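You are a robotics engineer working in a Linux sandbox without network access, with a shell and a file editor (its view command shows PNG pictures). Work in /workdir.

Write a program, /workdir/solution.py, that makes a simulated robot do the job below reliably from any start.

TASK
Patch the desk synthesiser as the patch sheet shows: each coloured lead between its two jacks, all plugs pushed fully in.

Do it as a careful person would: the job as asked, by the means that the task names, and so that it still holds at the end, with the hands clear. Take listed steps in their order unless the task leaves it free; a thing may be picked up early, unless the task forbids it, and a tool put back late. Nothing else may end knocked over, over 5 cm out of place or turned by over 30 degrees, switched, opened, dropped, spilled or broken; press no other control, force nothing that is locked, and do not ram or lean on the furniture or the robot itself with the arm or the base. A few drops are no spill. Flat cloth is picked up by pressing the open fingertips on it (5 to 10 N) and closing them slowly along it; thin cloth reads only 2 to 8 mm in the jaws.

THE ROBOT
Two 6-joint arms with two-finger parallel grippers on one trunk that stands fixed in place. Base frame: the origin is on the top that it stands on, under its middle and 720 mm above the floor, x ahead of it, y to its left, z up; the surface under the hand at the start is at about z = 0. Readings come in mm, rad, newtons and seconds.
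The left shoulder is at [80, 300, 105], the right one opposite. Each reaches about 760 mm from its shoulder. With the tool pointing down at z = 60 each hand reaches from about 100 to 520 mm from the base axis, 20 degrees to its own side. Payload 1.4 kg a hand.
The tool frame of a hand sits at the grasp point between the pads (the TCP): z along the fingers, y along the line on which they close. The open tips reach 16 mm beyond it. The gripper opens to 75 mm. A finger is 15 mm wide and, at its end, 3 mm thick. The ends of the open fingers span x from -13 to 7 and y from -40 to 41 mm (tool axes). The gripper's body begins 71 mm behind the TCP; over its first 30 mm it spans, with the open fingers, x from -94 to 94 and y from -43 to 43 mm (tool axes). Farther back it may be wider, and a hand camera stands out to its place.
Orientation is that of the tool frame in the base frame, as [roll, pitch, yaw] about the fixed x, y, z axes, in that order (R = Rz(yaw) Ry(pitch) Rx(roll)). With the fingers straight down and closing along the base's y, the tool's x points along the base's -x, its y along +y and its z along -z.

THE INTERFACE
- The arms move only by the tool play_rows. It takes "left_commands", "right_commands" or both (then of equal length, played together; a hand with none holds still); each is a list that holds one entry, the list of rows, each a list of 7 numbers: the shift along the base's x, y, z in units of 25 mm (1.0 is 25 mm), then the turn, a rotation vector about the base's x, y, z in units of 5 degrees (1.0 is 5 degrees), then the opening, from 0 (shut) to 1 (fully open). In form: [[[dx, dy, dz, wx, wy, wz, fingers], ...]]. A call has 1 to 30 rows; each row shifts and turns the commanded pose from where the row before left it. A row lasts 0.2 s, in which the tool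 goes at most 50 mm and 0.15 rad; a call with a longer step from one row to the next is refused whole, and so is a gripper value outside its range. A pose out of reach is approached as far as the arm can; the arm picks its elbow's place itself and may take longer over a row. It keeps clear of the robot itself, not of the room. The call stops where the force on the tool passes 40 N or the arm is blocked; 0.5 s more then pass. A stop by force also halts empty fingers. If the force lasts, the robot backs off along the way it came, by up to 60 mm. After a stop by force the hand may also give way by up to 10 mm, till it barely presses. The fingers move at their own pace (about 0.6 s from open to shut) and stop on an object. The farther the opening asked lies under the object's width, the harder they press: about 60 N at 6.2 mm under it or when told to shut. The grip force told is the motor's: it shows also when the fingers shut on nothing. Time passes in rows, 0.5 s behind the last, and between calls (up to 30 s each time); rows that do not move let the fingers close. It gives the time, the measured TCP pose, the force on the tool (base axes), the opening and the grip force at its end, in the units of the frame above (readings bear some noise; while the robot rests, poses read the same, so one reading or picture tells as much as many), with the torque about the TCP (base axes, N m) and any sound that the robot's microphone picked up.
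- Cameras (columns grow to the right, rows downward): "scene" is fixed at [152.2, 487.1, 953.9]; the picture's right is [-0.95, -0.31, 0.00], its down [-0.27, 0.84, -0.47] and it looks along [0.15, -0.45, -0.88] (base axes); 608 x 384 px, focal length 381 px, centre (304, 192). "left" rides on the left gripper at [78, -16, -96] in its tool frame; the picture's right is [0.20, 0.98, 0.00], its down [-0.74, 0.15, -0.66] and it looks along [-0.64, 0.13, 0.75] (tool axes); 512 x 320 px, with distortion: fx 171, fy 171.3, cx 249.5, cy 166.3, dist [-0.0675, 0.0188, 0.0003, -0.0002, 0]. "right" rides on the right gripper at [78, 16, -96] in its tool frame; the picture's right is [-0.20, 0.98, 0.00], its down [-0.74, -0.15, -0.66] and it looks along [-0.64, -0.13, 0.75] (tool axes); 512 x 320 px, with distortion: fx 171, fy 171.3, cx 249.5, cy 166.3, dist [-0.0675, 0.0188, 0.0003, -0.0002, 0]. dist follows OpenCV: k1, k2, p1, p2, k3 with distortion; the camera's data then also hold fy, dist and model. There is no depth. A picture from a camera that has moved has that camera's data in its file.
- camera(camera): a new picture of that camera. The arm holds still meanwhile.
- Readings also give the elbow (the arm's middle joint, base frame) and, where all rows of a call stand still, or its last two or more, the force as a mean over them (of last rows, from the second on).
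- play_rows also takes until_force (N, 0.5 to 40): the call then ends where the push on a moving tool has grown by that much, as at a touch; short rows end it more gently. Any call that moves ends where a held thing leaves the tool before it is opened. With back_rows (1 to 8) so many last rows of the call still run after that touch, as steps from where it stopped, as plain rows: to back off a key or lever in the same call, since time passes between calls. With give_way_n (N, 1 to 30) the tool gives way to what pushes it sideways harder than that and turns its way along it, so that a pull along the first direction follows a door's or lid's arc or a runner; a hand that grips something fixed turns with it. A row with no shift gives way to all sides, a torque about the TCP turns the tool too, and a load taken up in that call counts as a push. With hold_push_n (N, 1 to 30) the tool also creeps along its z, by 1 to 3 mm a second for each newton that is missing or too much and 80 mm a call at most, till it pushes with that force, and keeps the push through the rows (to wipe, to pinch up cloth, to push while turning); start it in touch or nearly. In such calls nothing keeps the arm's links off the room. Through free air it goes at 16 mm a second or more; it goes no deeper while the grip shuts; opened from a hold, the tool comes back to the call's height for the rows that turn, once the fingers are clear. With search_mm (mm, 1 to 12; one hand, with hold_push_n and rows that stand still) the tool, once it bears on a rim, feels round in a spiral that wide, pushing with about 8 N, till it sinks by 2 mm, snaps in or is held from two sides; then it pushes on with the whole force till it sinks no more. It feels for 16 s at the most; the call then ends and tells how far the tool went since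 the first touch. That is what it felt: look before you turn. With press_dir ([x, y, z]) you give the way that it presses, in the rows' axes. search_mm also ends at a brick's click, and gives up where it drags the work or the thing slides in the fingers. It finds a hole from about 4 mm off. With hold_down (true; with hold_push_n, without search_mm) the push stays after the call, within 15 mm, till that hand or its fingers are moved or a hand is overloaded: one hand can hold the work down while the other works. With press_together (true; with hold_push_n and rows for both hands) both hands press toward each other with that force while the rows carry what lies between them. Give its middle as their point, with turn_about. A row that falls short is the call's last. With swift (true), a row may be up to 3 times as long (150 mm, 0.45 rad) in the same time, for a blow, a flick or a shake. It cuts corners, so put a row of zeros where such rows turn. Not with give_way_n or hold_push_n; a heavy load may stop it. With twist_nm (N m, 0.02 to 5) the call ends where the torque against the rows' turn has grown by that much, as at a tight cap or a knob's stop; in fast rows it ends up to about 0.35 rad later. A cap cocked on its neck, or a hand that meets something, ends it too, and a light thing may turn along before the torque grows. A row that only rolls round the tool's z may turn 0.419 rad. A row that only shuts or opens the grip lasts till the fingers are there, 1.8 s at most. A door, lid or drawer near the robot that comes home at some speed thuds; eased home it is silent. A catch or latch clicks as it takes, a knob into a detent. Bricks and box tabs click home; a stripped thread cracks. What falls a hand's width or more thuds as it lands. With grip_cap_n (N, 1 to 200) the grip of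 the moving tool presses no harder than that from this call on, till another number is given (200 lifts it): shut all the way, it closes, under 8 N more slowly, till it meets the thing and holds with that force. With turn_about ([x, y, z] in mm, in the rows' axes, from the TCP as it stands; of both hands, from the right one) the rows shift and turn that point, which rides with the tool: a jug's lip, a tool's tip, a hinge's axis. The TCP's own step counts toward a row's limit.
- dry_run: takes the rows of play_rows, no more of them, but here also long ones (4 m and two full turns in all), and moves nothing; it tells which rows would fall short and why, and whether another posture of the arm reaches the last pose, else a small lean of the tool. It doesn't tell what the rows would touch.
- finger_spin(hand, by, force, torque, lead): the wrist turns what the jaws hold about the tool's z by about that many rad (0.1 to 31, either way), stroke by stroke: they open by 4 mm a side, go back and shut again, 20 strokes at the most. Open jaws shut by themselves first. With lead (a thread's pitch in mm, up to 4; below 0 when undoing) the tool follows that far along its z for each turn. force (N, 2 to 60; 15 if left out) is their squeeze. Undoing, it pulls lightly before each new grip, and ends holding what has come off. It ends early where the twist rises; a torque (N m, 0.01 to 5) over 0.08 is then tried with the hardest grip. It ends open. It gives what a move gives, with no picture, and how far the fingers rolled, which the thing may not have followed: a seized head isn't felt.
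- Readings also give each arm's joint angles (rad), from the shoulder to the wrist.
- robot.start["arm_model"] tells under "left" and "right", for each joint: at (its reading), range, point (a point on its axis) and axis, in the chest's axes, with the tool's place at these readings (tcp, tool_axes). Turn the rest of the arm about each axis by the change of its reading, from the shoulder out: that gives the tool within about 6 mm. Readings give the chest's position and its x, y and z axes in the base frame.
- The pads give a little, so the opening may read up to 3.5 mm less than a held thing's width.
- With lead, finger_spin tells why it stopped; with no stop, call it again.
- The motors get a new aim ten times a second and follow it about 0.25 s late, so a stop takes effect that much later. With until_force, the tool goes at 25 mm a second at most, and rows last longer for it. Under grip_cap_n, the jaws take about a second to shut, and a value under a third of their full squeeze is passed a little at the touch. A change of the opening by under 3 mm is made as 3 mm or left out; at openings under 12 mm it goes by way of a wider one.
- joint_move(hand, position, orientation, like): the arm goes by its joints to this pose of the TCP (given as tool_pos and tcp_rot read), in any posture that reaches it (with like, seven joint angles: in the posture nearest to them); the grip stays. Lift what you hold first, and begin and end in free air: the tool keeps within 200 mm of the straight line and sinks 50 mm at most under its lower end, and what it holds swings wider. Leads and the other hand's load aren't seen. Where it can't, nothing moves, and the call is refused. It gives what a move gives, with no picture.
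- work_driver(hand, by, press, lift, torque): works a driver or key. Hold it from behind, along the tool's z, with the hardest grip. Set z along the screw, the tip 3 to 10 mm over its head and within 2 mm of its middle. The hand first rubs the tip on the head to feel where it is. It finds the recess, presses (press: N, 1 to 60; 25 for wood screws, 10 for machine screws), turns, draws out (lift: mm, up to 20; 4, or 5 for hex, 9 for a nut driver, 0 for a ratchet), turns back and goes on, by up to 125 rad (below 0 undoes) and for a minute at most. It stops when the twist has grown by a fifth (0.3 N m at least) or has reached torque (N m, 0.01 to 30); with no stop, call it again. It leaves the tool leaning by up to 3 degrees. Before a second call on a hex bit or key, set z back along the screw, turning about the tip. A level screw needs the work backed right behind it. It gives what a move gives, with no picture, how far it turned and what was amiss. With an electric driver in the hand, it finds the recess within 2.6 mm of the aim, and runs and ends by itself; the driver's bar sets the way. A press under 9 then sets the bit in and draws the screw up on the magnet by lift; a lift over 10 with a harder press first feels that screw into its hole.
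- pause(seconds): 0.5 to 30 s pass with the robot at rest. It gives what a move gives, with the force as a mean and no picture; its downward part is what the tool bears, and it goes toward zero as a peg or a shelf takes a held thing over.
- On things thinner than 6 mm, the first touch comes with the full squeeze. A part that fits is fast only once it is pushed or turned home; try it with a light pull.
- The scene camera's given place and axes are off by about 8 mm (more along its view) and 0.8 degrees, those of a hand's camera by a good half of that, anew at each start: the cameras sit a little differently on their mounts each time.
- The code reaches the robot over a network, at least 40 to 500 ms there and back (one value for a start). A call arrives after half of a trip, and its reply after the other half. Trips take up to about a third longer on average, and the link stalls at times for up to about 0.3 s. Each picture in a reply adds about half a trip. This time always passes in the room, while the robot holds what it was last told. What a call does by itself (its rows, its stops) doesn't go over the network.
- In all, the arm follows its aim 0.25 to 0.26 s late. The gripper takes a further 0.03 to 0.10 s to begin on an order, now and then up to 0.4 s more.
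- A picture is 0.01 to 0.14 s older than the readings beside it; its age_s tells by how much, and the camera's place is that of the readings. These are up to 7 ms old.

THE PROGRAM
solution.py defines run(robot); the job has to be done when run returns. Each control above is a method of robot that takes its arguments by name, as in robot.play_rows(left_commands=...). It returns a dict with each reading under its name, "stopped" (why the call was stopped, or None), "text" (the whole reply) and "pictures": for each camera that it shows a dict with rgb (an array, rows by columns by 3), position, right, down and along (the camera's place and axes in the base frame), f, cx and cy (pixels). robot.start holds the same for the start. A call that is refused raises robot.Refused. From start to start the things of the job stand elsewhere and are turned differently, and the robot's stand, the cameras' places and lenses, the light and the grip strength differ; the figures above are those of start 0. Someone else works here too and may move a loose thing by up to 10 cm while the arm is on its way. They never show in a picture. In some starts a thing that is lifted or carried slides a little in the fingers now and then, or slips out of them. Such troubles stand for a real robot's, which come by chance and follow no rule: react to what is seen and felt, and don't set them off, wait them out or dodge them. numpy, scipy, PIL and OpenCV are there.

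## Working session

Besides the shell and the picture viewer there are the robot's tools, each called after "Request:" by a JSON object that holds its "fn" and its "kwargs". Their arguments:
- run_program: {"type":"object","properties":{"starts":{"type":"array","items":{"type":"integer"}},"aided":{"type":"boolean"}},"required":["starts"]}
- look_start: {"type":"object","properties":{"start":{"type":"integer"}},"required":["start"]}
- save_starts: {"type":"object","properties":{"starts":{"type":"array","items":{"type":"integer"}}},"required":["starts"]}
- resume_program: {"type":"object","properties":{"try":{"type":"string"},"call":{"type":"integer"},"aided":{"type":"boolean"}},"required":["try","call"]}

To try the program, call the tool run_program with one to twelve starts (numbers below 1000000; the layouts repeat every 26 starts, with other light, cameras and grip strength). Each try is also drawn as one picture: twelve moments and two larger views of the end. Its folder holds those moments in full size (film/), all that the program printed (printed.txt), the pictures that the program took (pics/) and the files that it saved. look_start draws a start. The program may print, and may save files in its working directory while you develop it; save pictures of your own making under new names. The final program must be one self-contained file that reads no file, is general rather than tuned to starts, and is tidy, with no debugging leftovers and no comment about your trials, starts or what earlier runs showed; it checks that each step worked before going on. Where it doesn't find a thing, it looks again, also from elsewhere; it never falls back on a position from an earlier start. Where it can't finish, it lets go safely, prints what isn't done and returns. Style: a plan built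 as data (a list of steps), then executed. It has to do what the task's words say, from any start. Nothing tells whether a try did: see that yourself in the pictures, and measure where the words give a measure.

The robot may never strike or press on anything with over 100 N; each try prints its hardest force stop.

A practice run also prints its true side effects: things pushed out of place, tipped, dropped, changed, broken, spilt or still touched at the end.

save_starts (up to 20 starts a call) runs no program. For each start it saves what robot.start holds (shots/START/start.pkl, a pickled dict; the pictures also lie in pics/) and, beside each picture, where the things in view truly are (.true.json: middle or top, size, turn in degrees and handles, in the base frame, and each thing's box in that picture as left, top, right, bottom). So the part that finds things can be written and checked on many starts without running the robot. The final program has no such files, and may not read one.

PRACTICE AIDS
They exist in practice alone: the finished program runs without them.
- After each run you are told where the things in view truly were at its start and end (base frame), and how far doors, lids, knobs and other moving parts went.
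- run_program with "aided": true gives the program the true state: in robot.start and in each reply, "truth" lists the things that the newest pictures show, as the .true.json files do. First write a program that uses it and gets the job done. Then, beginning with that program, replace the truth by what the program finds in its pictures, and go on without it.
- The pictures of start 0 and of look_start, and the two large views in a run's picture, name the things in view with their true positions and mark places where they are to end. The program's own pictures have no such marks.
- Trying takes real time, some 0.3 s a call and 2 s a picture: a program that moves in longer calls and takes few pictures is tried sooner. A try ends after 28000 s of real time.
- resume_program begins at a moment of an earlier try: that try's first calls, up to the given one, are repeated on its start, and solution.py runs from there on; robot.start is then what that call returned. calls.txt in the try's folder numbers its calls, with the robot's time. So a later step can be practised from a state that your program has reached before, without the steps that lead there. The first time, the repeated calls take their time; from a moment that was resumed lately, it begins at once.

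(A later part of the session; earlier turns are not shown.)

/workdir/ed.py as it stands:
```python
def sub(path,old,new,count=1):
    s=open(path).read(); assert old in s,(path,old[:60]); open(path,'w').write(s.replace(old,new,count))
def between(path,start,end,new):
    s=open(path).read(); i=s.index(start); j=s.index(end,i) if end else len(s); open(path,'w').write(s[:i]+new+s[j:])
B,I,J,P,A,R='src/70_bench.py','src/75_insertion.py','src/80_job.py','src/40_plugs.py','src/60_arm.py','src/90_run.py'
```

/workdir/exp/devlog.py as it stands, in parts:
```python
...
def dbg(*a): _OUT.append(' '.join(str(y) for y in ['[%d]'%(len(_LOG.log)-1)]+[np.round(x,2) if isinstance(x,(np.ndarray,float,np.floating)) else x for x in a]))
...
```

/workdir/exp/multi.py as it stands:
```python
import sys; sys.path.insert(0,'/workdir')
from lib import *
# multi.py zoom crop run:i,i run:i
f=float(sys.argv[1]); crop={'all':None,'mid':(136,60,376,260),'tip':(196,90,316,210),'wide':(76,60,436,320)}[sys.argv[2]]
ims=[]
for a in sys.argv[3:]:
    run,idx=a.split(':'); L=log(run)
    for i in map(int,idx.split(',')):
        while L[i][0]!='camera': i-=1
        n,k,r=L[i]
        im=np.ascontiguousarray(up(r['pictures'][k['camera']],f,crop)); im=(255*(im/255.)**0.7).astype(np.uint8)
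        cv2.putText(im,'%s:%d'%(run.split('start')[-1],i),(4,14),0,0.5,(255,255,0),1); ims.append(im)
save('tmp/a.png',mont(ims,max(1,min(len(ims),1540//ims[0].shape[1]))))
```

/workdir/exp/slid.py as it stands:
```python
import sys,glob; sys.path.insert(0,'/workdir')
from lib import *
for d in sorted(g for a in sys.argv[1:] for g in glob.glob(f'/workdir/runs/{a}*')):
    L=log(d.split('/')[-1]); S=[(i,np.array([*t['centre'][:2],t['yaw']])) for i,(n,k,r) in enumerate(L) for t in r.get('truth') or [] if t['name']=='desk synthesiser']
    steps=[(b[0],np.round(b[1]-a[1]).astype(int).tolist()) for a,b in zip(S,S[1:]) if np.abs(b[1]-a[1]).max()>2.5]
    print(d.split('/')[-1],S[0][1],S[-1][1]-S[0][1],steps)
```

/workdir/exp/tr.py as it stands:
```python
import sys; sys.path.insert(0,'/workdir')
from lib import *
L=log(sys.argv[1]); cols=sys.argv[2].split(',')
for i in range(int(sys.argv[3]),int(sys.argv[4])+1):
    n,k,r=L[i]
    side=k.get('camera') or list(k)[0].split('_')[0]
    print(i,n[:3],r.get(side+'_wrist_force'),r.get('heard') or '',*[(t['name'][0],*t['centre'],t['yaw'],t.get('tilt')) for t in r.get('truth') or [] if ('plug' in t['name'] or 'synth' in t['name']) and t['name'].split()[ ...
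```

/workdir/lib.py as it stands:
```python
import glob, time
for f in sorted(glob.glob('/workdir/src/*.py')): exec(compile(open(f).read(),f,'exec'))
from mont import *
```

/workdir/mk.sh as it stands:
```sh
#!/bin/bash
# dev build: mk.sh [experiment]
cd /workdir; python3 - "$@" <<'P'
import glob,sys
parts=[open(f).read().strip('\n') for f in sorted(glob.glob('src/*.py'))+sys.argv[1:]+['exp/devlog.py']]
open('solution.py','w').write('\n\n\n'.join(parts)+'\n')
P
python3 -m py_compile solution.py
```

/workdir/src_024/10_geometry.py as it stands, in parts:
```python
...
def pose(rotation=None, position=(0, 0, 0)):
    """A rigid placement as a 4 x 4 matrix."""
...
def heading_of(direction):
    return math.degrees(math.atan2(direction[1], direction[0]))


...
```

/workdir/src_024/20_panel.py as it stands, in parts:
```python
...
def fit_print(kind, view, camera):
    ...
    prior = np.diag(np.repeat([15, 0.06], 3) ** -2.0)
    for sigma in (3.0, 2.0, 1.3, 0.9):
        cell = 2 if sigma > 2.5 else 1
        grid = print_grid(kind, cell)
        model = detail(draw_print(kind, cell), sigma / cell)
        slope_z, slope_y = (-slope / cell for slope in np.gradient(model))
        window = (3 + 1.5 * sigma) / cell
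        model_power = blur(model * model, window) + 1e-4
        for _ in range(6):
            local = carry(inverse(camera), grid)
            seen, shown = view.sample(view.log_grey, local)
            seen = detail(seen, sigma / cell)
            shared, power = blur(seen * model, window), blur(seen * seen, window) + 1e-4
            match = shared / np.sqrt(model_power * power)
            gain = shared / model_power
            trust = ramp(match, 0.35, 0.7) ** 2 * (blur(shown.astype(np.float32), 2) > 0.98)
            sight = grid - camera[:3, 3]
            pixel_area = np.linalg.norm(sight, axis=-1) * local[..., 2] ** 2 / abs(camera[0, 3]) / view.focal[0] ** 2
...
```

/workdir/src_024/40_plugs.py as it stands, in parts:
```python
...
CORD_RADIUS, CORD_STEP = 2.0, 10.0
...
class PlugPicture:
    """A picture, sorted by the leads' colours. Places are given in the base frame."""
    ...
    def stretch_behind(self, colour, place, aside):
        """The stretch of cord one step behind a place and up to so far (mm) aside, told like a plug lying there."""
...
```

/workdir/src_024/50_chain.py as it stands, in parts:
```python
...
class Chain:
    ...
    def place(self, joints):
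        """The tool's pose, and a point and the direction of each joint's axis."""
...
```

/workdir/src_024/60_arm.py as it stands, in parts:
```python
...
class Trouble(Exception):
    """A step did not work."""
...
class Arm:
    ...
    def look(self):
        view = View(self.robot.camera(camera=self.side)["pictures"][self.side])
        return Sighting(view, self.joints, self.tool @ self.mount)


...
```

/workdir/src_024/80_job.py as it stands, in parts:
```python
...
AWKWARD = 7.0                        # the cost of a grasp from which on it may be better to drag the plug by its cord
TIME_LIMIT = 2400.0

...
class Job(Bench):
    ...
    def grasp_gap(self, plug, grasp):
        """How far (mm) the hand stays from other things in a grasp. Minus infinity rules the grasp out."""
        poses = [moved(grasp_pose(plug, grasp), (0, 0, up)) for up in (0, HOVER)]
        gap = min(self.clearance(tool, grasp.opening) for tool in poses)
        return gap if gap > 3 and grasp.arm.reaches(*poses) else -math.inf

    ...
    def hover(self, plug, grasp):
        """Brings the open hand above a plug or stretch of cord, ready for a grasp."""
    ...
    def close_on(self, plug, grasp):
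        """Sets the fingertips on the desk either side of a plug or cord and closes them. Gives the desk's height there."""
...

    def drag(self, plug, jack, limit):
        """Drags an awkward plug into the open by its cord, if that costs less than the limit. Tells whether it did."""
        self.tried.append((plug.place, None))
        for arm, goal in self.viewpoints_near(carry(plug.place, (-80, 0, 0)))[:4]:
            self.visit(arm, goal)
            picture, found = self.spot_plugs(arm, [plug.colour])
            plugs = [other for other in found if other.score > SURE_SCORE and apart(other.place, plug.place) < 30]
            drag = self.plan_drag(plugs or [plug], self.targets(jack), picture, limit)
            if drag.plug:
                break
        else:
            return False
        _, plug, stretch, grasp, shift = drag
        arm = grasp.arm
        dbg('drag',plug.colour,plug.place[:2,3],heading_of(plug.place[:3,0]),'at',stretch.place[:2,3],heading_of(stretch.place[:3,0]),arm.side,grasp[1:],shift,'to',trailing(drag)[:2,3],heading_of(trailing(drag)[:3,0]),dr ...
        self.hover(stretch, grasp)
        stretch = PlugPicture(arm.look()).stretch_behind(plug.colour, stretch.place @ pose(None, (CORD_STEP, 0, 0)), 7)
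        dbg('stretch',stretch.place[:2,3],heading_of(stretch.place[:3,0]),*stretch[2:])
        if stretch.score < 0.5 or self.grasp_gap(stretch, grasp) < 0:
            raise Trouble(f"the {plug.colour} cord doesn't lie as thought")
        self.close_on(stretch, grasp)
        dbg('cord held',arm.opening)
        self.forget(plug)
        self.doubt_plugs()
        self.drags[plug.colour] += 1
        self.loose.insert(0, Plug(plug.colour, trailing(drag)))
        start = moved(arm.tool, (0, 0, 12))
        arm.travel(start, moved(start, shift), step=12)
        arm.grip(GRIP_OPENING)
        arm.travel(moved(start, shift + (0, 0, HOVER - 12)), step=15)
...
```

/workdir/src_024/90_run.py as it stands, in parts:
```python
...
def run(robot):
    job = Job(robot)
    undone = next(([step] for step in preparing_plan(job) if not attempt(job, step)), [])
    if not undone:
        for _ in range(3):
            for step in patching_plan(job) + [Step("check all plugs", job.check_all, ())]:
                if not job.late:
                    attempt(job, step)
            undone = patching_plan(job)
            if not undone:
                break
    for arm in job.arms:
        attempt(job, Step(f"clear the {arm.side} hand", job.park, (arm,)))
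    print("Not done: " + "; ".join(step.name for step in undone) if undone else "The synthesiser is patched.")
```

View /workdir/tmp/a.png

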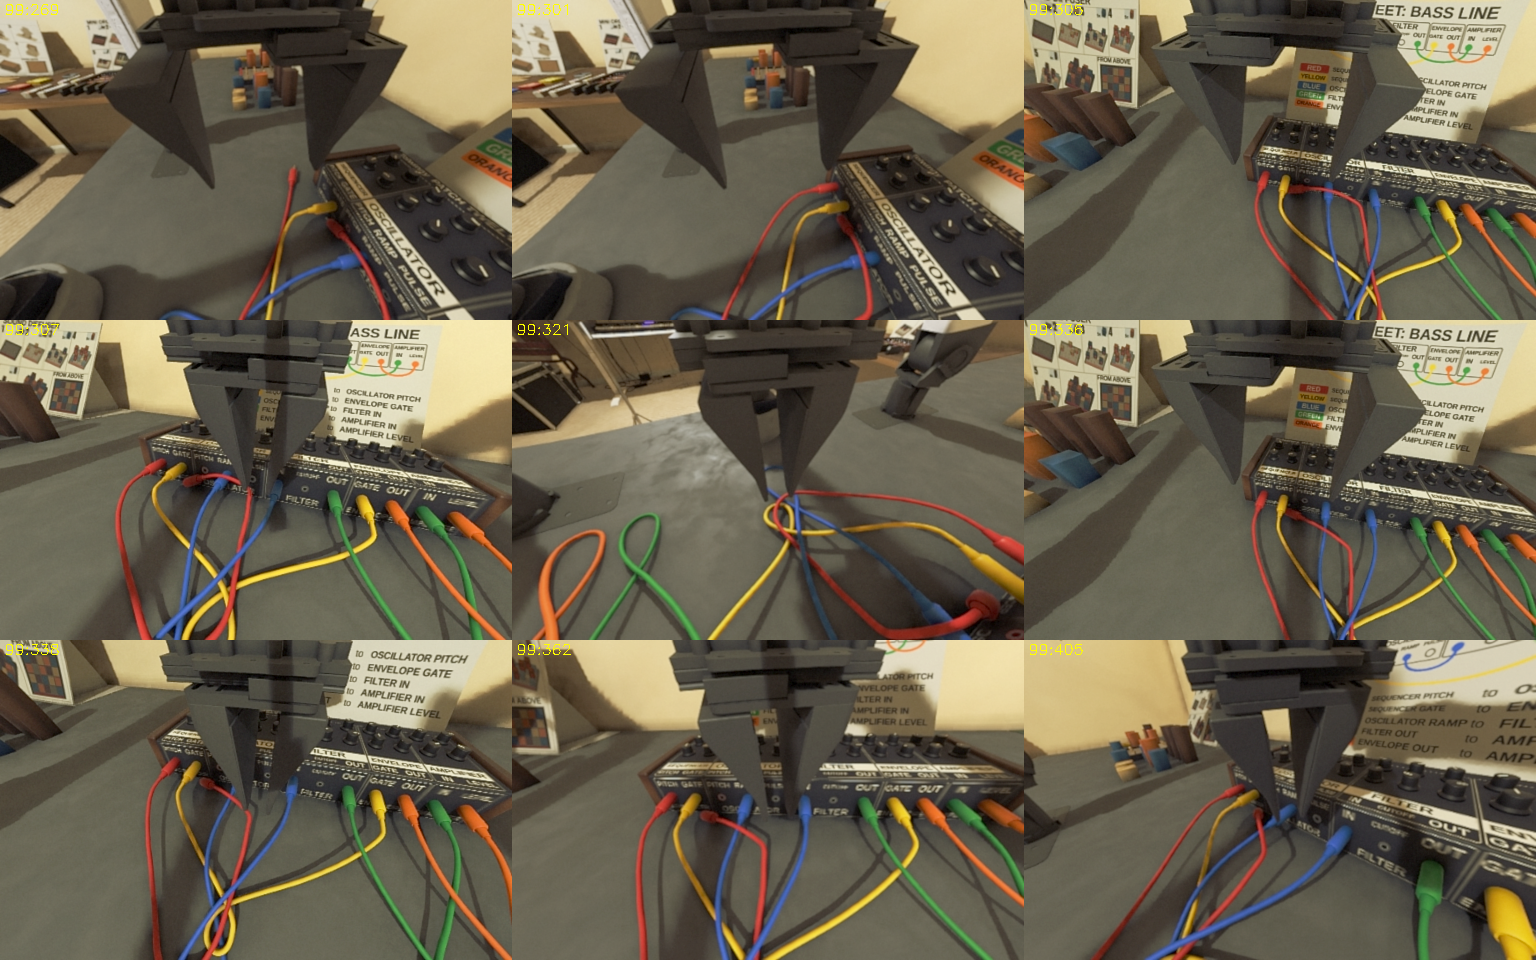

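```bash
cd /workdir && python3 exp/tr.py 024_start102 green,desk 158 200 | cut -c1-200; python3 exp/multi.py 3 tip 024_start102:159,166,168,175,177,183,192,201; cat exp/stats.py | head -40
```

```text
158 pla [0.1, -0.4, 0.5]  ('g', 344.0, 67.0, 6.0, -173.0, 90) ('g', 279.0, -48.0, 8.0, -170.0, 81) ('d', 419.0, 57.0, 36.0, -87.0, 0)
159 cam None  ('g', 344.0, 67.0, 6.0, -173.0, 90) ('g', 279.0, -48.0, 8.0, -170.0, 81) ('d', 419.0, 57.0, 36.0, -87.0, 0)
160 pla [0.4, 0.8, 1.0]  ('g', 344.0, 67.0, 6.0, -173.0, 90) ('g', 279.0, -48.0, 8.0, -170.0, 81) ('d', 419.0, 57.0, 36.0, -87.0, 0)
161 pla [0.1, 1.1, 1.1]  ('g', 344.0, 67.0, 6.0, -173.0, 90) ('g', 279.0, -48.0, 7.0, -170.0, 82) ('d', 419.0, 57.0, 36.0, -87.0, 0)
162 pla [-0.3, 1.0, 5.1]  ('g', 344.0, 67.0, 6.0, -173.0, 90) ('g', 279.0, -48.0, 7.0, -170.0, 82) ('d', 419.0, 57.0, 36.0, -87.0, 0)
163 pla [-1.6, 1.8, 4.0]  ('g', 344.0, 67.0, 6.0, -173.0, 90) ('g', 274.0, -49.0, 7.0, -170.0, 82) ('d', 419.0, 57.0, 36.0, -87.0, 0)
164 pla [-0.4, -0.9, -0.7]  ('g', 342.0, 63.0, 6.0, -166.0, 90) ('g', 272.0, -40.0, 47.0, -171.0, 81) ('d', 419.0, 57.0, 36.0, -87.0, 0)
165 pla [-0.3, 1.9, -1.6]  ('g', 325.0, 43.0, 6.0, -88.0, 90) ('g', 325.0, -90.0, 97.0, -89.0, 81) ('d', 419.0, 57.0, 36.0, -87.0, 0)
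166 cam None  ('g', 325.0, 43.0, 6.0, -88.0, 90) ('g', 325.0, -90.0, 97.0, -89.0, 81) ('d', 419.0, 57.0, 36.0, -87.0, 0)
167 pla [0.5, 0.6, 0.6]  ('g', 325.0, 42.0, 6.0, -88.0, 90) ('g', 324.0, -91.0, 32.0, -89.0, 81) ('d', 419.0, 57.0, 36.0, -87.0, 0)
168 cam None  ('g', 325.0, 42.0, 6.0, -88.0, 90) ('g', 324.0, -91.0, 32.0, -89.0, 81) ('d', 419.0, 57.0, 36.0, -87.0, 0)
169 pla [0.3, 0.2, -0.7]  ('g', 325.0, 42.0, 6.0, -88.0, 90) ('g', 320.0, -93.0, 28.0, -89.0, 81) ('d', 419.0, 57.0, 36.0, -87.0, 0)
170 pla [-0.2, -0.4, -0.6]  ('g', 325.0, 42.0, 6.0, -88.0, 90) ('g', 322.0, -94.0, 29.0, -89.0, 82) ('d', 419.0, 57.0, 36.0, -87.0, 0)
171 pla [-0.3, 0.1, 0.4]  ('g', 325.0, 42.0, 6.0, -88.0, 90) ('g', 325.0, -95.0, 32.0, -89.0, 82) ('d', 419.0, 57.0, 36.0, -87.0, 0)
172 pla [-1.3, 1.4, -0.1]  ('g', 325.0, 42.0, 6.0, -88.0, 90) ('g', 328.0, -93.0, 32.0, -89.0, 82) ('d', 419.0, 57.0, 36.0, -87.0, 0)
173 pla [0.0, 0.6, -0.9]  ('g', 325.0, 42.0, 6.0, -88.0, 90) ('g', 329.0, -93.0, 30.0, -89.0, 81) ('d', 419.0, 57.0, 36.0, -87.0, 0)
174 pla [-9.6, -3.0, 1.1]  ('g', 325.0, 42.0, 6.0, -88.0, 90) ('g', 336.0, -93.0, 31.0, -89.0, 81) ('d', 419.0, 57.0, 36.0, -87.0, 0)
175 cam None  ('g', 325.0, 42.0, 6.0, -88.0, 90) ('g', 336.0, -93.0, 31.0, -89.0, 81) ('d', 419.0, 57.0, 36.0, -87.0, 0)
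176 pla [0.4, -2.4, -1.1]  ('g', 325.0, 42.0, 6.0, -88.0, 90) ('g', 323.0, -93.0, 25.0, -89.0, 81) ('d', 419.0, 57.0, 36.0, -87.0, 0)
177 cam None  ('g', 325.0, 42.0, 6.0, -88.0, 90) ('g', 323.0, -93.0, 25.0, -89.0, 81) ('d', 419.0, 57.0, 36.0, -87.0, 0)
178 pla [-0.1, -0.5, -1.5]  ('g', 325.0, 42.0, 6.0, -88.0, 90) ('g', 323.0, -93.0, 26.0, -89.0, 81) ('d', 419.0, 57.0, 36.0, -87.0, 0)
179 pla [-2.1, 2.2, -1.4]  ('g', 325.0, 42.0, 6.0, -88.0, 90) ('g', 329.0, -95.0, 31.0, -89.0, 82) ('d', 419.0, 57.0, 36.0, -87.0, 0)
180 pla [-0.8, -0.2, -0.6]  ('g', 325.0, 42.0, 6.0, -88.0, 90) ('g', 332.0, -92.0, 30.0, -89.0, 82) ('d', 419.0, 57.0, 36.0, -87.0, 0)
181 pla [-0.3, 1.1, -0.8]  ('g', 325.0, 42.0, 6.0, -88.0, 90) ('g', 335.0, -92.0, 27.0, -89.0, 81) ('d', 419.0, 57.0, 36.0, -87.0, 0)
182 pla [-9.4, -2.3, 1.4]  ('g', 325.0, 42.0, 6.0, -88.0, 90) ('g', 337.0, -92.0, 28.0, -90.0, 81) ('d', 420.0, 57.0, 36.0, -86.0, 0)
183 cam None  ('g', 325.0, 42.0, 6.0, -88.0, 90) ('g', 337.0, -92.0, 28.0, -90.0, 81) ('d', 420.0, 57.0, 36.0, -86.0, 0)
184 pla [0.3, -1.4, -0.3]  ('g', 325.0, 42.0, 6.0, -88.0, 90) ('g', 328.0, -90.0, 24.0, -90.0, 81) ('d', 420.0, 57.0, 36.0, -86.0, 0)
185 cam None  ('g', 325.0, 42.0, 6.0, -88.0, 90) ('g', 328.0, -90.0, 24.0, -90.0, 81) ('d', 420.0, 57.0, 36.0, -86.0, 0)
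186 pla [0.5, 1.3, -0.9]  ('g', 325.0, 42.0, 6.0, -88.0, 90) ('g', 328.0, -90.0, 25.0, -88.0, 82) ('d', 420.0, 57.0, 36.0, -86.0, 0)
187 pla [0.1, 0.9, -1.0]  ('g', 325.0, 42.0, 6.0, -88.0, 90) ('g', 330.0, -95.0, 32.0, -89.0, 82) ('d', 420.0, 57.0, 36.0, -86.0, 0)
188 pla [-1.4, 0.6, 0.6]  ('g', 325.0, 42.0, 6.0, -88.0, 90) ('g', 333.0, -93.0, 26.0, -89.0, 81) ('d', 420.0, 57.0, 36.0, -86.0, 0)
189 pla [-1.7, 0.5, -1.0]  ('g', 325.0, 42.0, 6.0, -88.0, 90) ('g', 335.0, -91.0, 24.0, -89.0, 81) ('d', 420.0, 57.0, 36.0, -86.0, 0)
190 pla [-1.9, 1.0, 0.0]  ('g', 325.0, 42.0, 6.0, -88.0, 90) ('g', 337.0, -92.0, 25.0, -89.0, 81) ('d', 420.0, 57.0, 36.0, -86.0, 0)
191 pla [-9.1, -2.7, 1.7]  ('g', 325.0, 42.0, 6.0, -88.0, 90) ('g', 338.0, -92.0, 26.0, -90.0, 80) ('d', 421.0, 57.0, 36.0, -86.0, 0)
192 cam None  ('g', 325.0, 42.0, 6.0, -88.0, 90) ('g', 338.0, -92.0, 26.0, -90.0, 80) ('d', 421.0, 57.0, 36.0, -86.0, 0)
193 pla [1.1, -2.4, -0.1]  ('g', 325.0, 42.0, 6.0, -88.0, 90) ('g', 328.0, -91.0, 20.0, -89.0, 80) ('d', 421.0, 57.0, 36.0, -86.0, 0)
194 cam None  ('g', 325.0, 42.0, 6.0, -88.0, 90) ('g', 328.0, -91.0, 20.0, -89.0, 80) ('d', 421.0, 57.0, 36.0, -86.0, 0)
195 pla [0.7, -0.8, -0.2]  ('g', 325.0, 42.0, 6.0, -88.0, 90) ('g', 329.0, -91.0, 26.0, -88.0, 81) ('d', 421.0, 57.0, 36.0, -86.0, 0)
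196 pla [-1.0, 0.6, -0.7]  ('g', 325.0, 42.0, 6.0, -88.0, 90) ('g', 329.0, -93.0, 30.0, -88.0, 81) ('d', 421.0, 57.0, 36.0, -86.0, 0)
197 pla [0.3, -1.0, -0.8]  ('g', 325.0, 42.0, 6.0, -88.0, 90) ('g', 333.0, -92.0, 30.0, -89.0, 81) ('d', 421.0, 57.0, 36.0, -86.0, 0)
198 pla [-0.6, 1.4, 0.3]  ('g', 325.0, 42.0, 6.0, -88.0, 90) ('g', 337.0, -93.0, 33.0, -89.0, 82) ('d', 421.0, 57.0, 36.0, -86.0, 0)
199 pla [-1.1, 0.6, 0.2]  ('g', 325.0, 42.0, 6.0, -88.0, 90) ('g', 338.0, -92.0, 29.0, -89.0, 81) ('d', 421.0, 57.0, 36.0, -86.0, 0)
200 pla [-10.3, -2.2, 1.7]  ('g', 325.0, 42.0, 6.0, -88.0, 90) ('g', 340.0, -92.0, 29.0, -89.0, 80) ('d', 422.0, 57.0, 36.0, -86.0, 0)
import sys,re,glob; sys.path.insert(0,'/workdir')
from lib import *
for d in sorted(glob.glob(f'/workdir/runs/{sys.argv[1]}*')):
    run=d.split('/')[-1]; L=log(run); out=[]; syn=None
    lim=int(sys.argv[2]) if len(sys.argv)>2 else 10**6
    def synth(i):
        s=[t for t in L[i][2].get('truth') or [] if 'synth' in t['name']]
        return np.array([*s[0]['centre'][:2],s[0]['yaw']*3.5]) if s else None
    for line in open(d+'/dbg.txt'):
        m=re.match(r'\[(\d+)\] (\w+)(.*)',line)
        if not m: continue
        i,w,rest=int(m[1]),m[2],m[3]
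        if i>lim: break
        nums=[float(x) for x in re.findall(r'-?\d+\.?\d*',rest)]
        if w=='take': out.append('\n  %d %s%s%s:'%(i,rest.split()[0][0],rest.split()[-1],'L' if 'left' in rest else 'R'))
        if w=='hold': out.append('h(%.1f,%.1f,%.2f)'%tuple(nums[:3]))
        if w=='press' and nums[1]>0:
            a,b=synth(i-1),synth(i); mv=0 if a is None or b is None else np.linalg.norm(a-b)
            out.append('%s%.0fN'%('SNAP' if 'snap' in rest else 'p',-nums[5])+('(slid%.0f)'%mv if mv>1.5 else ''))
        if w=='stuck': out.append('[%.1f,%.1f,%.1f]'%tuple(nums[:3]))
        if w=='lay': out.append('LAY(%d)'%nums[2])
        if w=='hoist': out.append('HOIST')
        if w=='gripped': out.append('GRIP')
        if w=='seating' and not(-2<nums[1]<2.5 and nums[3]>.78): out.append('s%d(%.1f,%.2f)'%(nums[0],nums[1],nums[3]))
        if w=='PRINT' and 'calls' not in rest: out.append('!'+rest.split(': ',1)[-1][:46].strip()+'!')
    text=' '.join(out).split('\n')
    plain=[t for t in text if re.fullmatch(r'\s*\d+ \w+: h\([^)]*\) (p\d+N \[[^\]]*\] )?SNAP\d+N\s*',t)]
    print(run,'plain',len(plain),'of which first poke',sum('[' not in t for t in plain)); print('\n'.join(t[:330] for t in text if t not in plain and t.strip()))
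```

View /workdir/tmp/a.png

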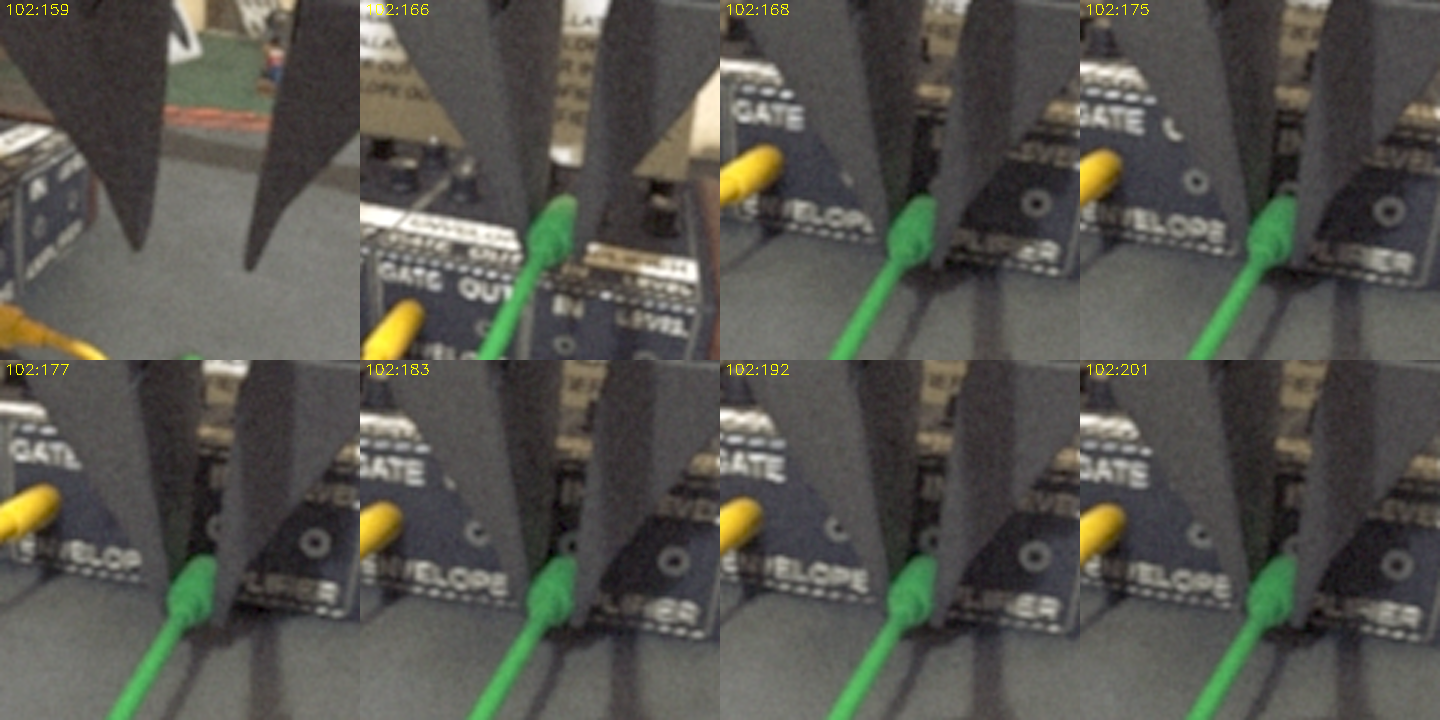

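```bash
cd /workdir && python3 exp/stats.py 024; python3 exp/slid.py 024 | tail -30
```

```text
024_start101 plain 0 of which first poke 0
  58 b3L: h(0.5,-0.4,0.95) SNAP8N p11N 
  81 b5L: h(0.9,-0.7,0.92) SNAP8N p10N 
  108 y8R: h(0.8,0.6,0.93) [-3.7,0.2,-2.0] SNAP9N p9N 
  139 y1R: h(3.5,0.5,0.93) p8N [10.1,-0.0,-1.6] p10N SNAP7N p10N 
  169 g10R: h(0.8,0.3,0.95) SNAP6N p10N 
  193 g7R: h(1.4,0.7,0.92) [-3.2,1.5,-1.6] SNAP7N p10N 
  229 r0L: h(0.4,-0.2,0.96) SNAP7N p10N 
  272 r2L: h(0.2,-0.2,0.96) SNAP8N p9N 
  307 o11R: h(0.5,0.6,0.94) [-2.0,0.4,0.9] SNAP8N p8N 
  340 o9R: h(-0.6,0.1,0.96) SNAP7N p10N !The synthesiser is patched.!
024_start102 plain 0 of which first poke 0
  47 y8R: h(-0.0,-0.1,0.96) SNAP6N p9N 
  72 y1R: h(2.3,0.8,0.86) SNAP10N p9N 
  98 b3L: h(0.6,-0.2,0.92) SNAP8N p10N 
  123 b5L: h(0.9,0.0,0.95) SNAP9N p10N 
  155 g10L: h(2.8,0.6,0.93) p10N [4.7,-0.9,1.1] p9N(slid4) [-0.2,-0.8,-0.0] p9N [-0.4,-0.7,-1.5] p10N [-0.4,0.5,1.0] p10N [-0.4,-0.3,-3.6] p13N(slid4) [-0.7,1.1,-0.1] LAY(-62) 
  233 g10R: h(1.2,0.1,0.93) SNAP6N p9N 
  271 g7L: h(0.2,-0.2,0.95) SNAP9N p9N 
  296 r0L: HOIST h(0.4,-0.2,0.95) SNAP8N(slid5) p10N 
  338 r2L: h(3.2,-0.5,0.95) SNAP8N p11N 
  365 o11R: h(0.2,0.1,0.96) SNAP7N p11N 
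  389 o9R: h(0.0,0.4,0.91) [-3.0,0.1,0.3] p11N [-0.3,2.7,1.5] SNAP8N p9N GRIP p7N !The synthesiser is patched.!
024_start103 plain 0 of which first poke 0
  44 y8R: h(0.5,0.2,0.96) SNAP7N p10N 
  69 y1R: h(0.6,0.1,0.95) SNAP6N p12N 
  97 b3L: h(0.1,-0.5,0.96) SNAP8N p11N 
  122 b5L: h(0.9,-0.4,0.94) SNAP10N p10N 
  145 r0L: h(0.3,-0.4,0.96) SNAP6N p9N 
  169 r2L: h(0.1,-0.2,0.97) SNAP9N p11N 
  196 o11R: h(0.7,0.2,0.95) SNAP6N(slid4) p10N 
  220 o9R: h(1.0,0.2,0.96) SNAP8N p8N 
  243 g10R: h(-0.8,-0.0,0.96) p6N [12.3,0.2,-1.4] SNAP11N p11N 
  271 g7R: h(0.7,0.0,0.93) SNAP9N p9N !The synthesiser is patched.!
024_start111 plain 0 of which first poke 0
  45 y8R: h(0.3,0.4,0.96) SNAP8N p12N 
  71 y1R: h(0.6,0.5,0.92) SNAP7N p10N 
  99 r4L: h(0.1,-0.2,0.96) SNAP6N p9N GRIP h(0.5,0.4,0.95) SNAP10N p10N 
  158 rNoneL: LAY(21) 
  174 r2L: h(0.1,-0.3,0.97) SNAP5N p8N 
  198 b3L: h(2.0,-0.5,0.93) SNAP8N p10N 
  237 b5L: h(1.4,-0.8,0.92) p13N [-1.0,-0.2,-0.9] p8N [5.8,0.1,-0.1] p6N p8N s5(7.3,0.85) GRIP p8N SNAP9N p9N 
  291 g10R: h(0.7,0.2,0.94) SNAP7N p8N 
  315 g7R: h(0.8,0.2,0.95) SNAP8N p8N 
  339 o11R: h(0.5,0.2,0.95) SNAP5N(slid4) p11N 
  362 o9R: h(0.2,0.2,0.96) SNAP8N p10N !The synthesiser is patched.!
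024_start80 plain 0 of which first poke 0
  57 b3L: h(0.2,0.0,0.96) SNAP7N p11N 
  80 b5L: h(0.7,-0.0,0.95) SNAP7N p9N 
  106 y8R: h(-1.0,-0.1,0.97) p10N [-0.1,2.3,0.7] SNAP10N p11N 
  142 y1R: h(-0.5,0.4,0.97) SNAP8N p11N 
  169 r0L: h(0.6,-0.0,0.96) SNAP4N(slid5) p10N 
  194 r2L: h(0.3,-0.1,0.96) SNAP7N p9N 
  220 o11R: h(0.6,0.3,0.96) SNAP8N p11N 
  243 o9R: h(-0.8,0.1,0.97) SNAP8N p13N 
  305 g10R: h(0.1,0.3,0.94) p9N [8.0,0.4,-2.4] p10N p9N s10(7.1,0.95) GRIP p10N p9N SNAP7N(slid4) p11N 
  346 g7R: h(-0.5,0.0,0.95) SNAP8N p9N !The synthesiser is patched.!
024_start83 plain 0 of which first poke 0
  44 y8R: h(0.2,0.0,0.96) SNAP7N p8N 
  70 y1R: h(0.7,0.5,0.94) p12N [-1.1,1.5,-3.9] SNAP9N p10N 
  106 b3L: h(0.6,-0.4,0.91) SNAP7N p8N 
  129 b5L: h(0.6,-0.2,0.95) SNAP8N p10N 
  155 g10R: h(1.1,0.5,0.92) [-2.7,1.4,-1.2] SNAP6N p8N 
  186 g7R: h(1.5,0.1,0.94) SNAP9N p12N 
  212 r0L: h(0.0,-0.2,0.96) SNAP8N p7N 
  236 r2L: h(-0.2,-0.1,0.95) SNAP6N p10N 
  264 o11R: h(0.9,0.4,0.96) SNAP9N p10N 
  287 o9R: h(0.4,0.4,0.94) SNAP8N p6N !The synthesiser is patched.!
024_start88 plain 0 of which first poke 0
  44 b3L: h(1.6,-0.7,0.90) [-1.6,-0.8,-0.8] SNAP6N p7N 
  76 b5L: h(0.8,-0.5,0.91) SNAP7N p10N 
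  102 g10R: h(0.5,0.0,0.95) SNAP8N p11N 
  139 g7R: h(1.3,0.2,0.93) SNAP8N p10N 
  164 y8R: h(-0.2,-0.1,0.96) SNAP10N p11N 
  188 y1L: !something is in the left fingers' way! 
  195 y1L: h(-0.9,-0.3,0.95) SNAP9N p5N 
  218 r0L: h(-0.5,-0.4,0.92) SNAP6N(slid4) p10N 
  242 r2L: h(-0.1,-0.2,0.95) SNAP6N p11N 
  268 o11R: h(0.9,0.7,0.94) [-4.0,1.2,-1.7] SNAP6N(slid4) p10N 
  299 o9R: h(-0.0,0.4,0.95) SNAP8N p7N !The synthesiser is patched.!
024_start90 plain 0 of which first poke 0
  57 b3L: h(-0.1,-0.1,0.96) SNAP8N p8N 
  80 b5L: h(0.8,-0.2,0.92) SNAP10N p9N 
  106 y8R: h(-0.2,0.1,0.97) SNAP10N p11N 
  131 y1R: h(-0.4,0.4,0.93) SNAP9N p12N 
  155 g10R: h(0.7,0.2,0.95) SNAP7N p9N 
  178 g7R: h(0.4,0.3,0.96) SNAP6N p9N 
  207 o11R: h(0.6,-0.2,0.94) SNAP4N p8N 
  230 o9R: h(-0.2,-0.0,0.97) SNAP9N p9N 
  258 r0L: h(1.0,-0.5,0.95) [-2.5,0.3,-2.8] SNAP8N p8N 
  291 r2L: h(1.4,-0.5,0.93) [-4.5,0.1,-3.4] SNAP9N p10N !The synthesiser is patched.!
024_start92 plain 0 of which first poke 0
  43 b3L: h(0.4,-0.4,0.90) SNAP7N p9N 
  66 b5L: h(0.1,-0.2,0.96) SNAP8N p11N 
  92 y8R: h(1.8,1.2,0.95) [-6.0,2.1,-1.3] SNAP8N p12N 
  123 y1R: h(-1.1,0.2,0.96) SNAP11N p12N 
  151 r0L: h(0.2,-0.1,0.96) SNAP7N p11N 
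  174 r2L: h(-0.2,-0.3,0.95) SNAP7N p9N 
  202 g10L: h(-0.9,0.2,0.95) SNAP8N p9N 
  253 g7R: h(1.4,0.4,0.94) p16N [-0.5,1.3,-0.5] SNAP9N p11N 
  290 o11R: h(-0.3,0.4,0.97) p4N(slid5) [10.9,0.3,0.4] p6N(slid5) s11(3.6,0.95) GRIP SNAP7N p9N 
  328 o9R: h(-0.9,0.1,0.97) SNAP8N p12N !The synthesiser is patched.!
024_start97 plain 0 of which first poke 0
  45 b3L: h(0.1,-0.1,0.95) SNAP7N p12N 
  69 b5L: h(0.6,-0.3,0.96) SNAP9N p10N 
  95 y8R: h(0.0,0.2,0.96) SNAP8N p10N 
  121 y1R: h(0.3,0.3,0.96) SNAP9N p8N 
  149 r0L: h(0.9,-0.2,0.96) SNAP7N p8N 
  172 r2L: h(0.6,-0.3,0.96) SNAP8N p9N 
  198 g10R: h(0.9,0.4,0.95) SNAP6N p8N 
  221 g7R: h(-0.9,-0.1,0.96) SNAP9N p11N s7(2.6,0.95) GRIP p8N 
  264 o11R: h(-0.3,0.3,0.96) SNAP5N(slid4) p9N s11(3.4,0.96) GRIP p6N 
  305 o9R: h(-0.4,0.6,0.95) SNAP8N p10N !The synthesiser is patched.!
024_start98 plain 0 of which first poke 0
  56 b3L: h(-0.5,0.1,0.96) SNAP7N p9N 
  79 b5L: h(0.3,0.2,0.96) SNAP8N p11N 
  102 r0L: h(0.5,-0.1,0.96) SNAP7N p10N 
  125 r2L: h(-0.6,0.1,0.97) SNAP7N p10N 
  152 y8R: h(-1.6,-0.0,0.97) SNAP8N p11N 
  177 y1R: h(0.8,-0.2,0.96) p10N [9.6,0.1,1.7] p10N p8N s1(6.1,0.95) GRIP SNAP6N p9N 
  223 o11R: h(-0.5,0.3,0.97) SNAP8N p10N 
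  246 o9R: h(-1.2,0.2,0.97) SNAP9N p11N GRIP p7N 
  282 g10R: h(-0.5,0.1,0.96) SNAP7N p10N 
  305 g7R: h(0.1,0.4,0.96) SNAP9N p9N !The synthesiser is patched.!
024_start99 plain 0 of which first poke 0
  44 y8R: h(0.2,0.1,0.96) SNAP8N p9N 
  70 y1R: h(-0.8,0.3,0.96) SNAP12N p10N 
  99 b3L: h(1.1,-0.6,0.93) SNAP8N p10N 
  122 b5L: h(1.2,-0.7,0.92) SNAP10N p10N 
  148 g10R: h(0.6,0.4,0.95) SNAP6N p10N 
  171 g7R: h(-0.0,0.1,0.96) SNAP7N p11N 
  196 o11R: h(-0.2,0.2,0.97) SNAP6N p10N 
  219 o9R: h(-0.7,0.1,0.97) p10N [12.0,0.1,-0.4] p10N p10N(slid4) s9(2.6,0.96) GRIP SNAP6N p9N 
  269 r0R: h(-0.6,-0.1,0.96) SNAP8N(slid4) p11N !the red cord doesn't lie as thought! !the red cord doesn't lie as thought! !the red cord doesn't lie as thought! !the red cord doesn't lie as thought! !the red cord doesn't lie as thought! !the red cord doesn't lie as thought! !the red cord doesn't lie as thought! !the red cord do
  453 r2R: h(1.9,-0.3,0.95) p8N [10.8,0.1,2.1] p11N p10N s2(8.2,0.95) GRIP p7N p10N p9N p4N(slid5) s2(6.4,0.95) GRIP SNAP6N p10N !The synthesiser is patched.!
024_start101 [ 407. -104.  -98.] [2. 0. 0.] []
024_start102 [419.  57. -87.] [8. 1. 1.] [(315, [3, 1, -1])]
024_start103 [ 408.  -52. -101.] [1. 0. 1.] []
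024_start111 [351. 106. -87.] [3. 0. 1.] []
024_start80 [452.  38. -91.] [4. 0. 0.] [(185, [3, 0, -1])]
024_start83 [415.  -9. -95.] [1. 0. 0.] []
024_start88 [ 409.  102. -100.] [ 3. -1.  0.] []
024_start90 [422.  48. -89.] [ 2. -1.  0.] []
024_start92 [379.   7. -94.] [ 8. -2.  2.] [(306, [3, -1, 1]), (308, [4, -1, 1])]
024_start97 [434.  12. -93.] [ 3. -1.  1.] []
024_start98 [371. -18. -92.] [2. 0. 0.] []
024_start99 [386. -57. -88.] [ 9. -1. -1.] [(493, [4, -1, -1])]
```

```bash
cd /workdir && python3 - <<'E'
from ed import *
between(J,'''        self.hover(stretch, grasp)
        stretch = PlugPicture(arm.look())''','''        dbg('cord held',''','''        self.close_on(self.sight_cord(stretch, grasp), grasp)
''')
sub(J,'''    def drag(self, plug, jack, limit):''','''    def sight_cord(self, stretch, grasp):
        """Brings the hand above a stretch of cord and gives it as seen from there. A raised one lies somewhat aside."""
        for _ in range(3):
            self.hover(stretch, grasp)
            picture, ahead = PlugPicture(grasp.arm.look()), stretch.place @ pose(None, (CORD_STEP, 0, 0))
            near = picture.stretch_behind(stretch.colour, ahead, 7)
            stretch = near if near.score > 0.5 else picture.stretch_behind(stretch.colour, ahead, 26)
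            dbg('stretch',stretch.place[:2,3],heading_of(stretch.place[:3,0]),*stretch[2:],stretch is near)
            if stretch.score < 0.5 or self.grasp_gap(stretch, grasp) < 0:
                break
            if stretch is near:
                return stretch
        raise Trouble(f"the {stretch.colour} cord doesn't lie as thought")

    def drag(self, plug, jack, limit):''')
sub(J,'TIME_LIMIT = 2400.0','TIME_LIMIT = 3000.0')
sub(R,'for _ in range(3):\n            for step in patching_plan','for _ in range(6):\n            for step in patching_plan')
sub(R,'''            if not undone:
                break''','''            if job.late or not undone:
                break''')
E
./mk.sh; grep -n "^30[0-9] " runs/024_start99/calls.txt
```

```text
300:300 625.4 s play_rows
301:301 625.5 s camera
302:302 633.8 s play_rows
303:303 637.1 s play_rows
304:304 640.0 s play_rows
305:305 640.2 s camera
306:306 645.5 s play_rows
307:307 645.7 s camera
308:308 647.1 s play_rows
309:309 648.5 s play_rows
```

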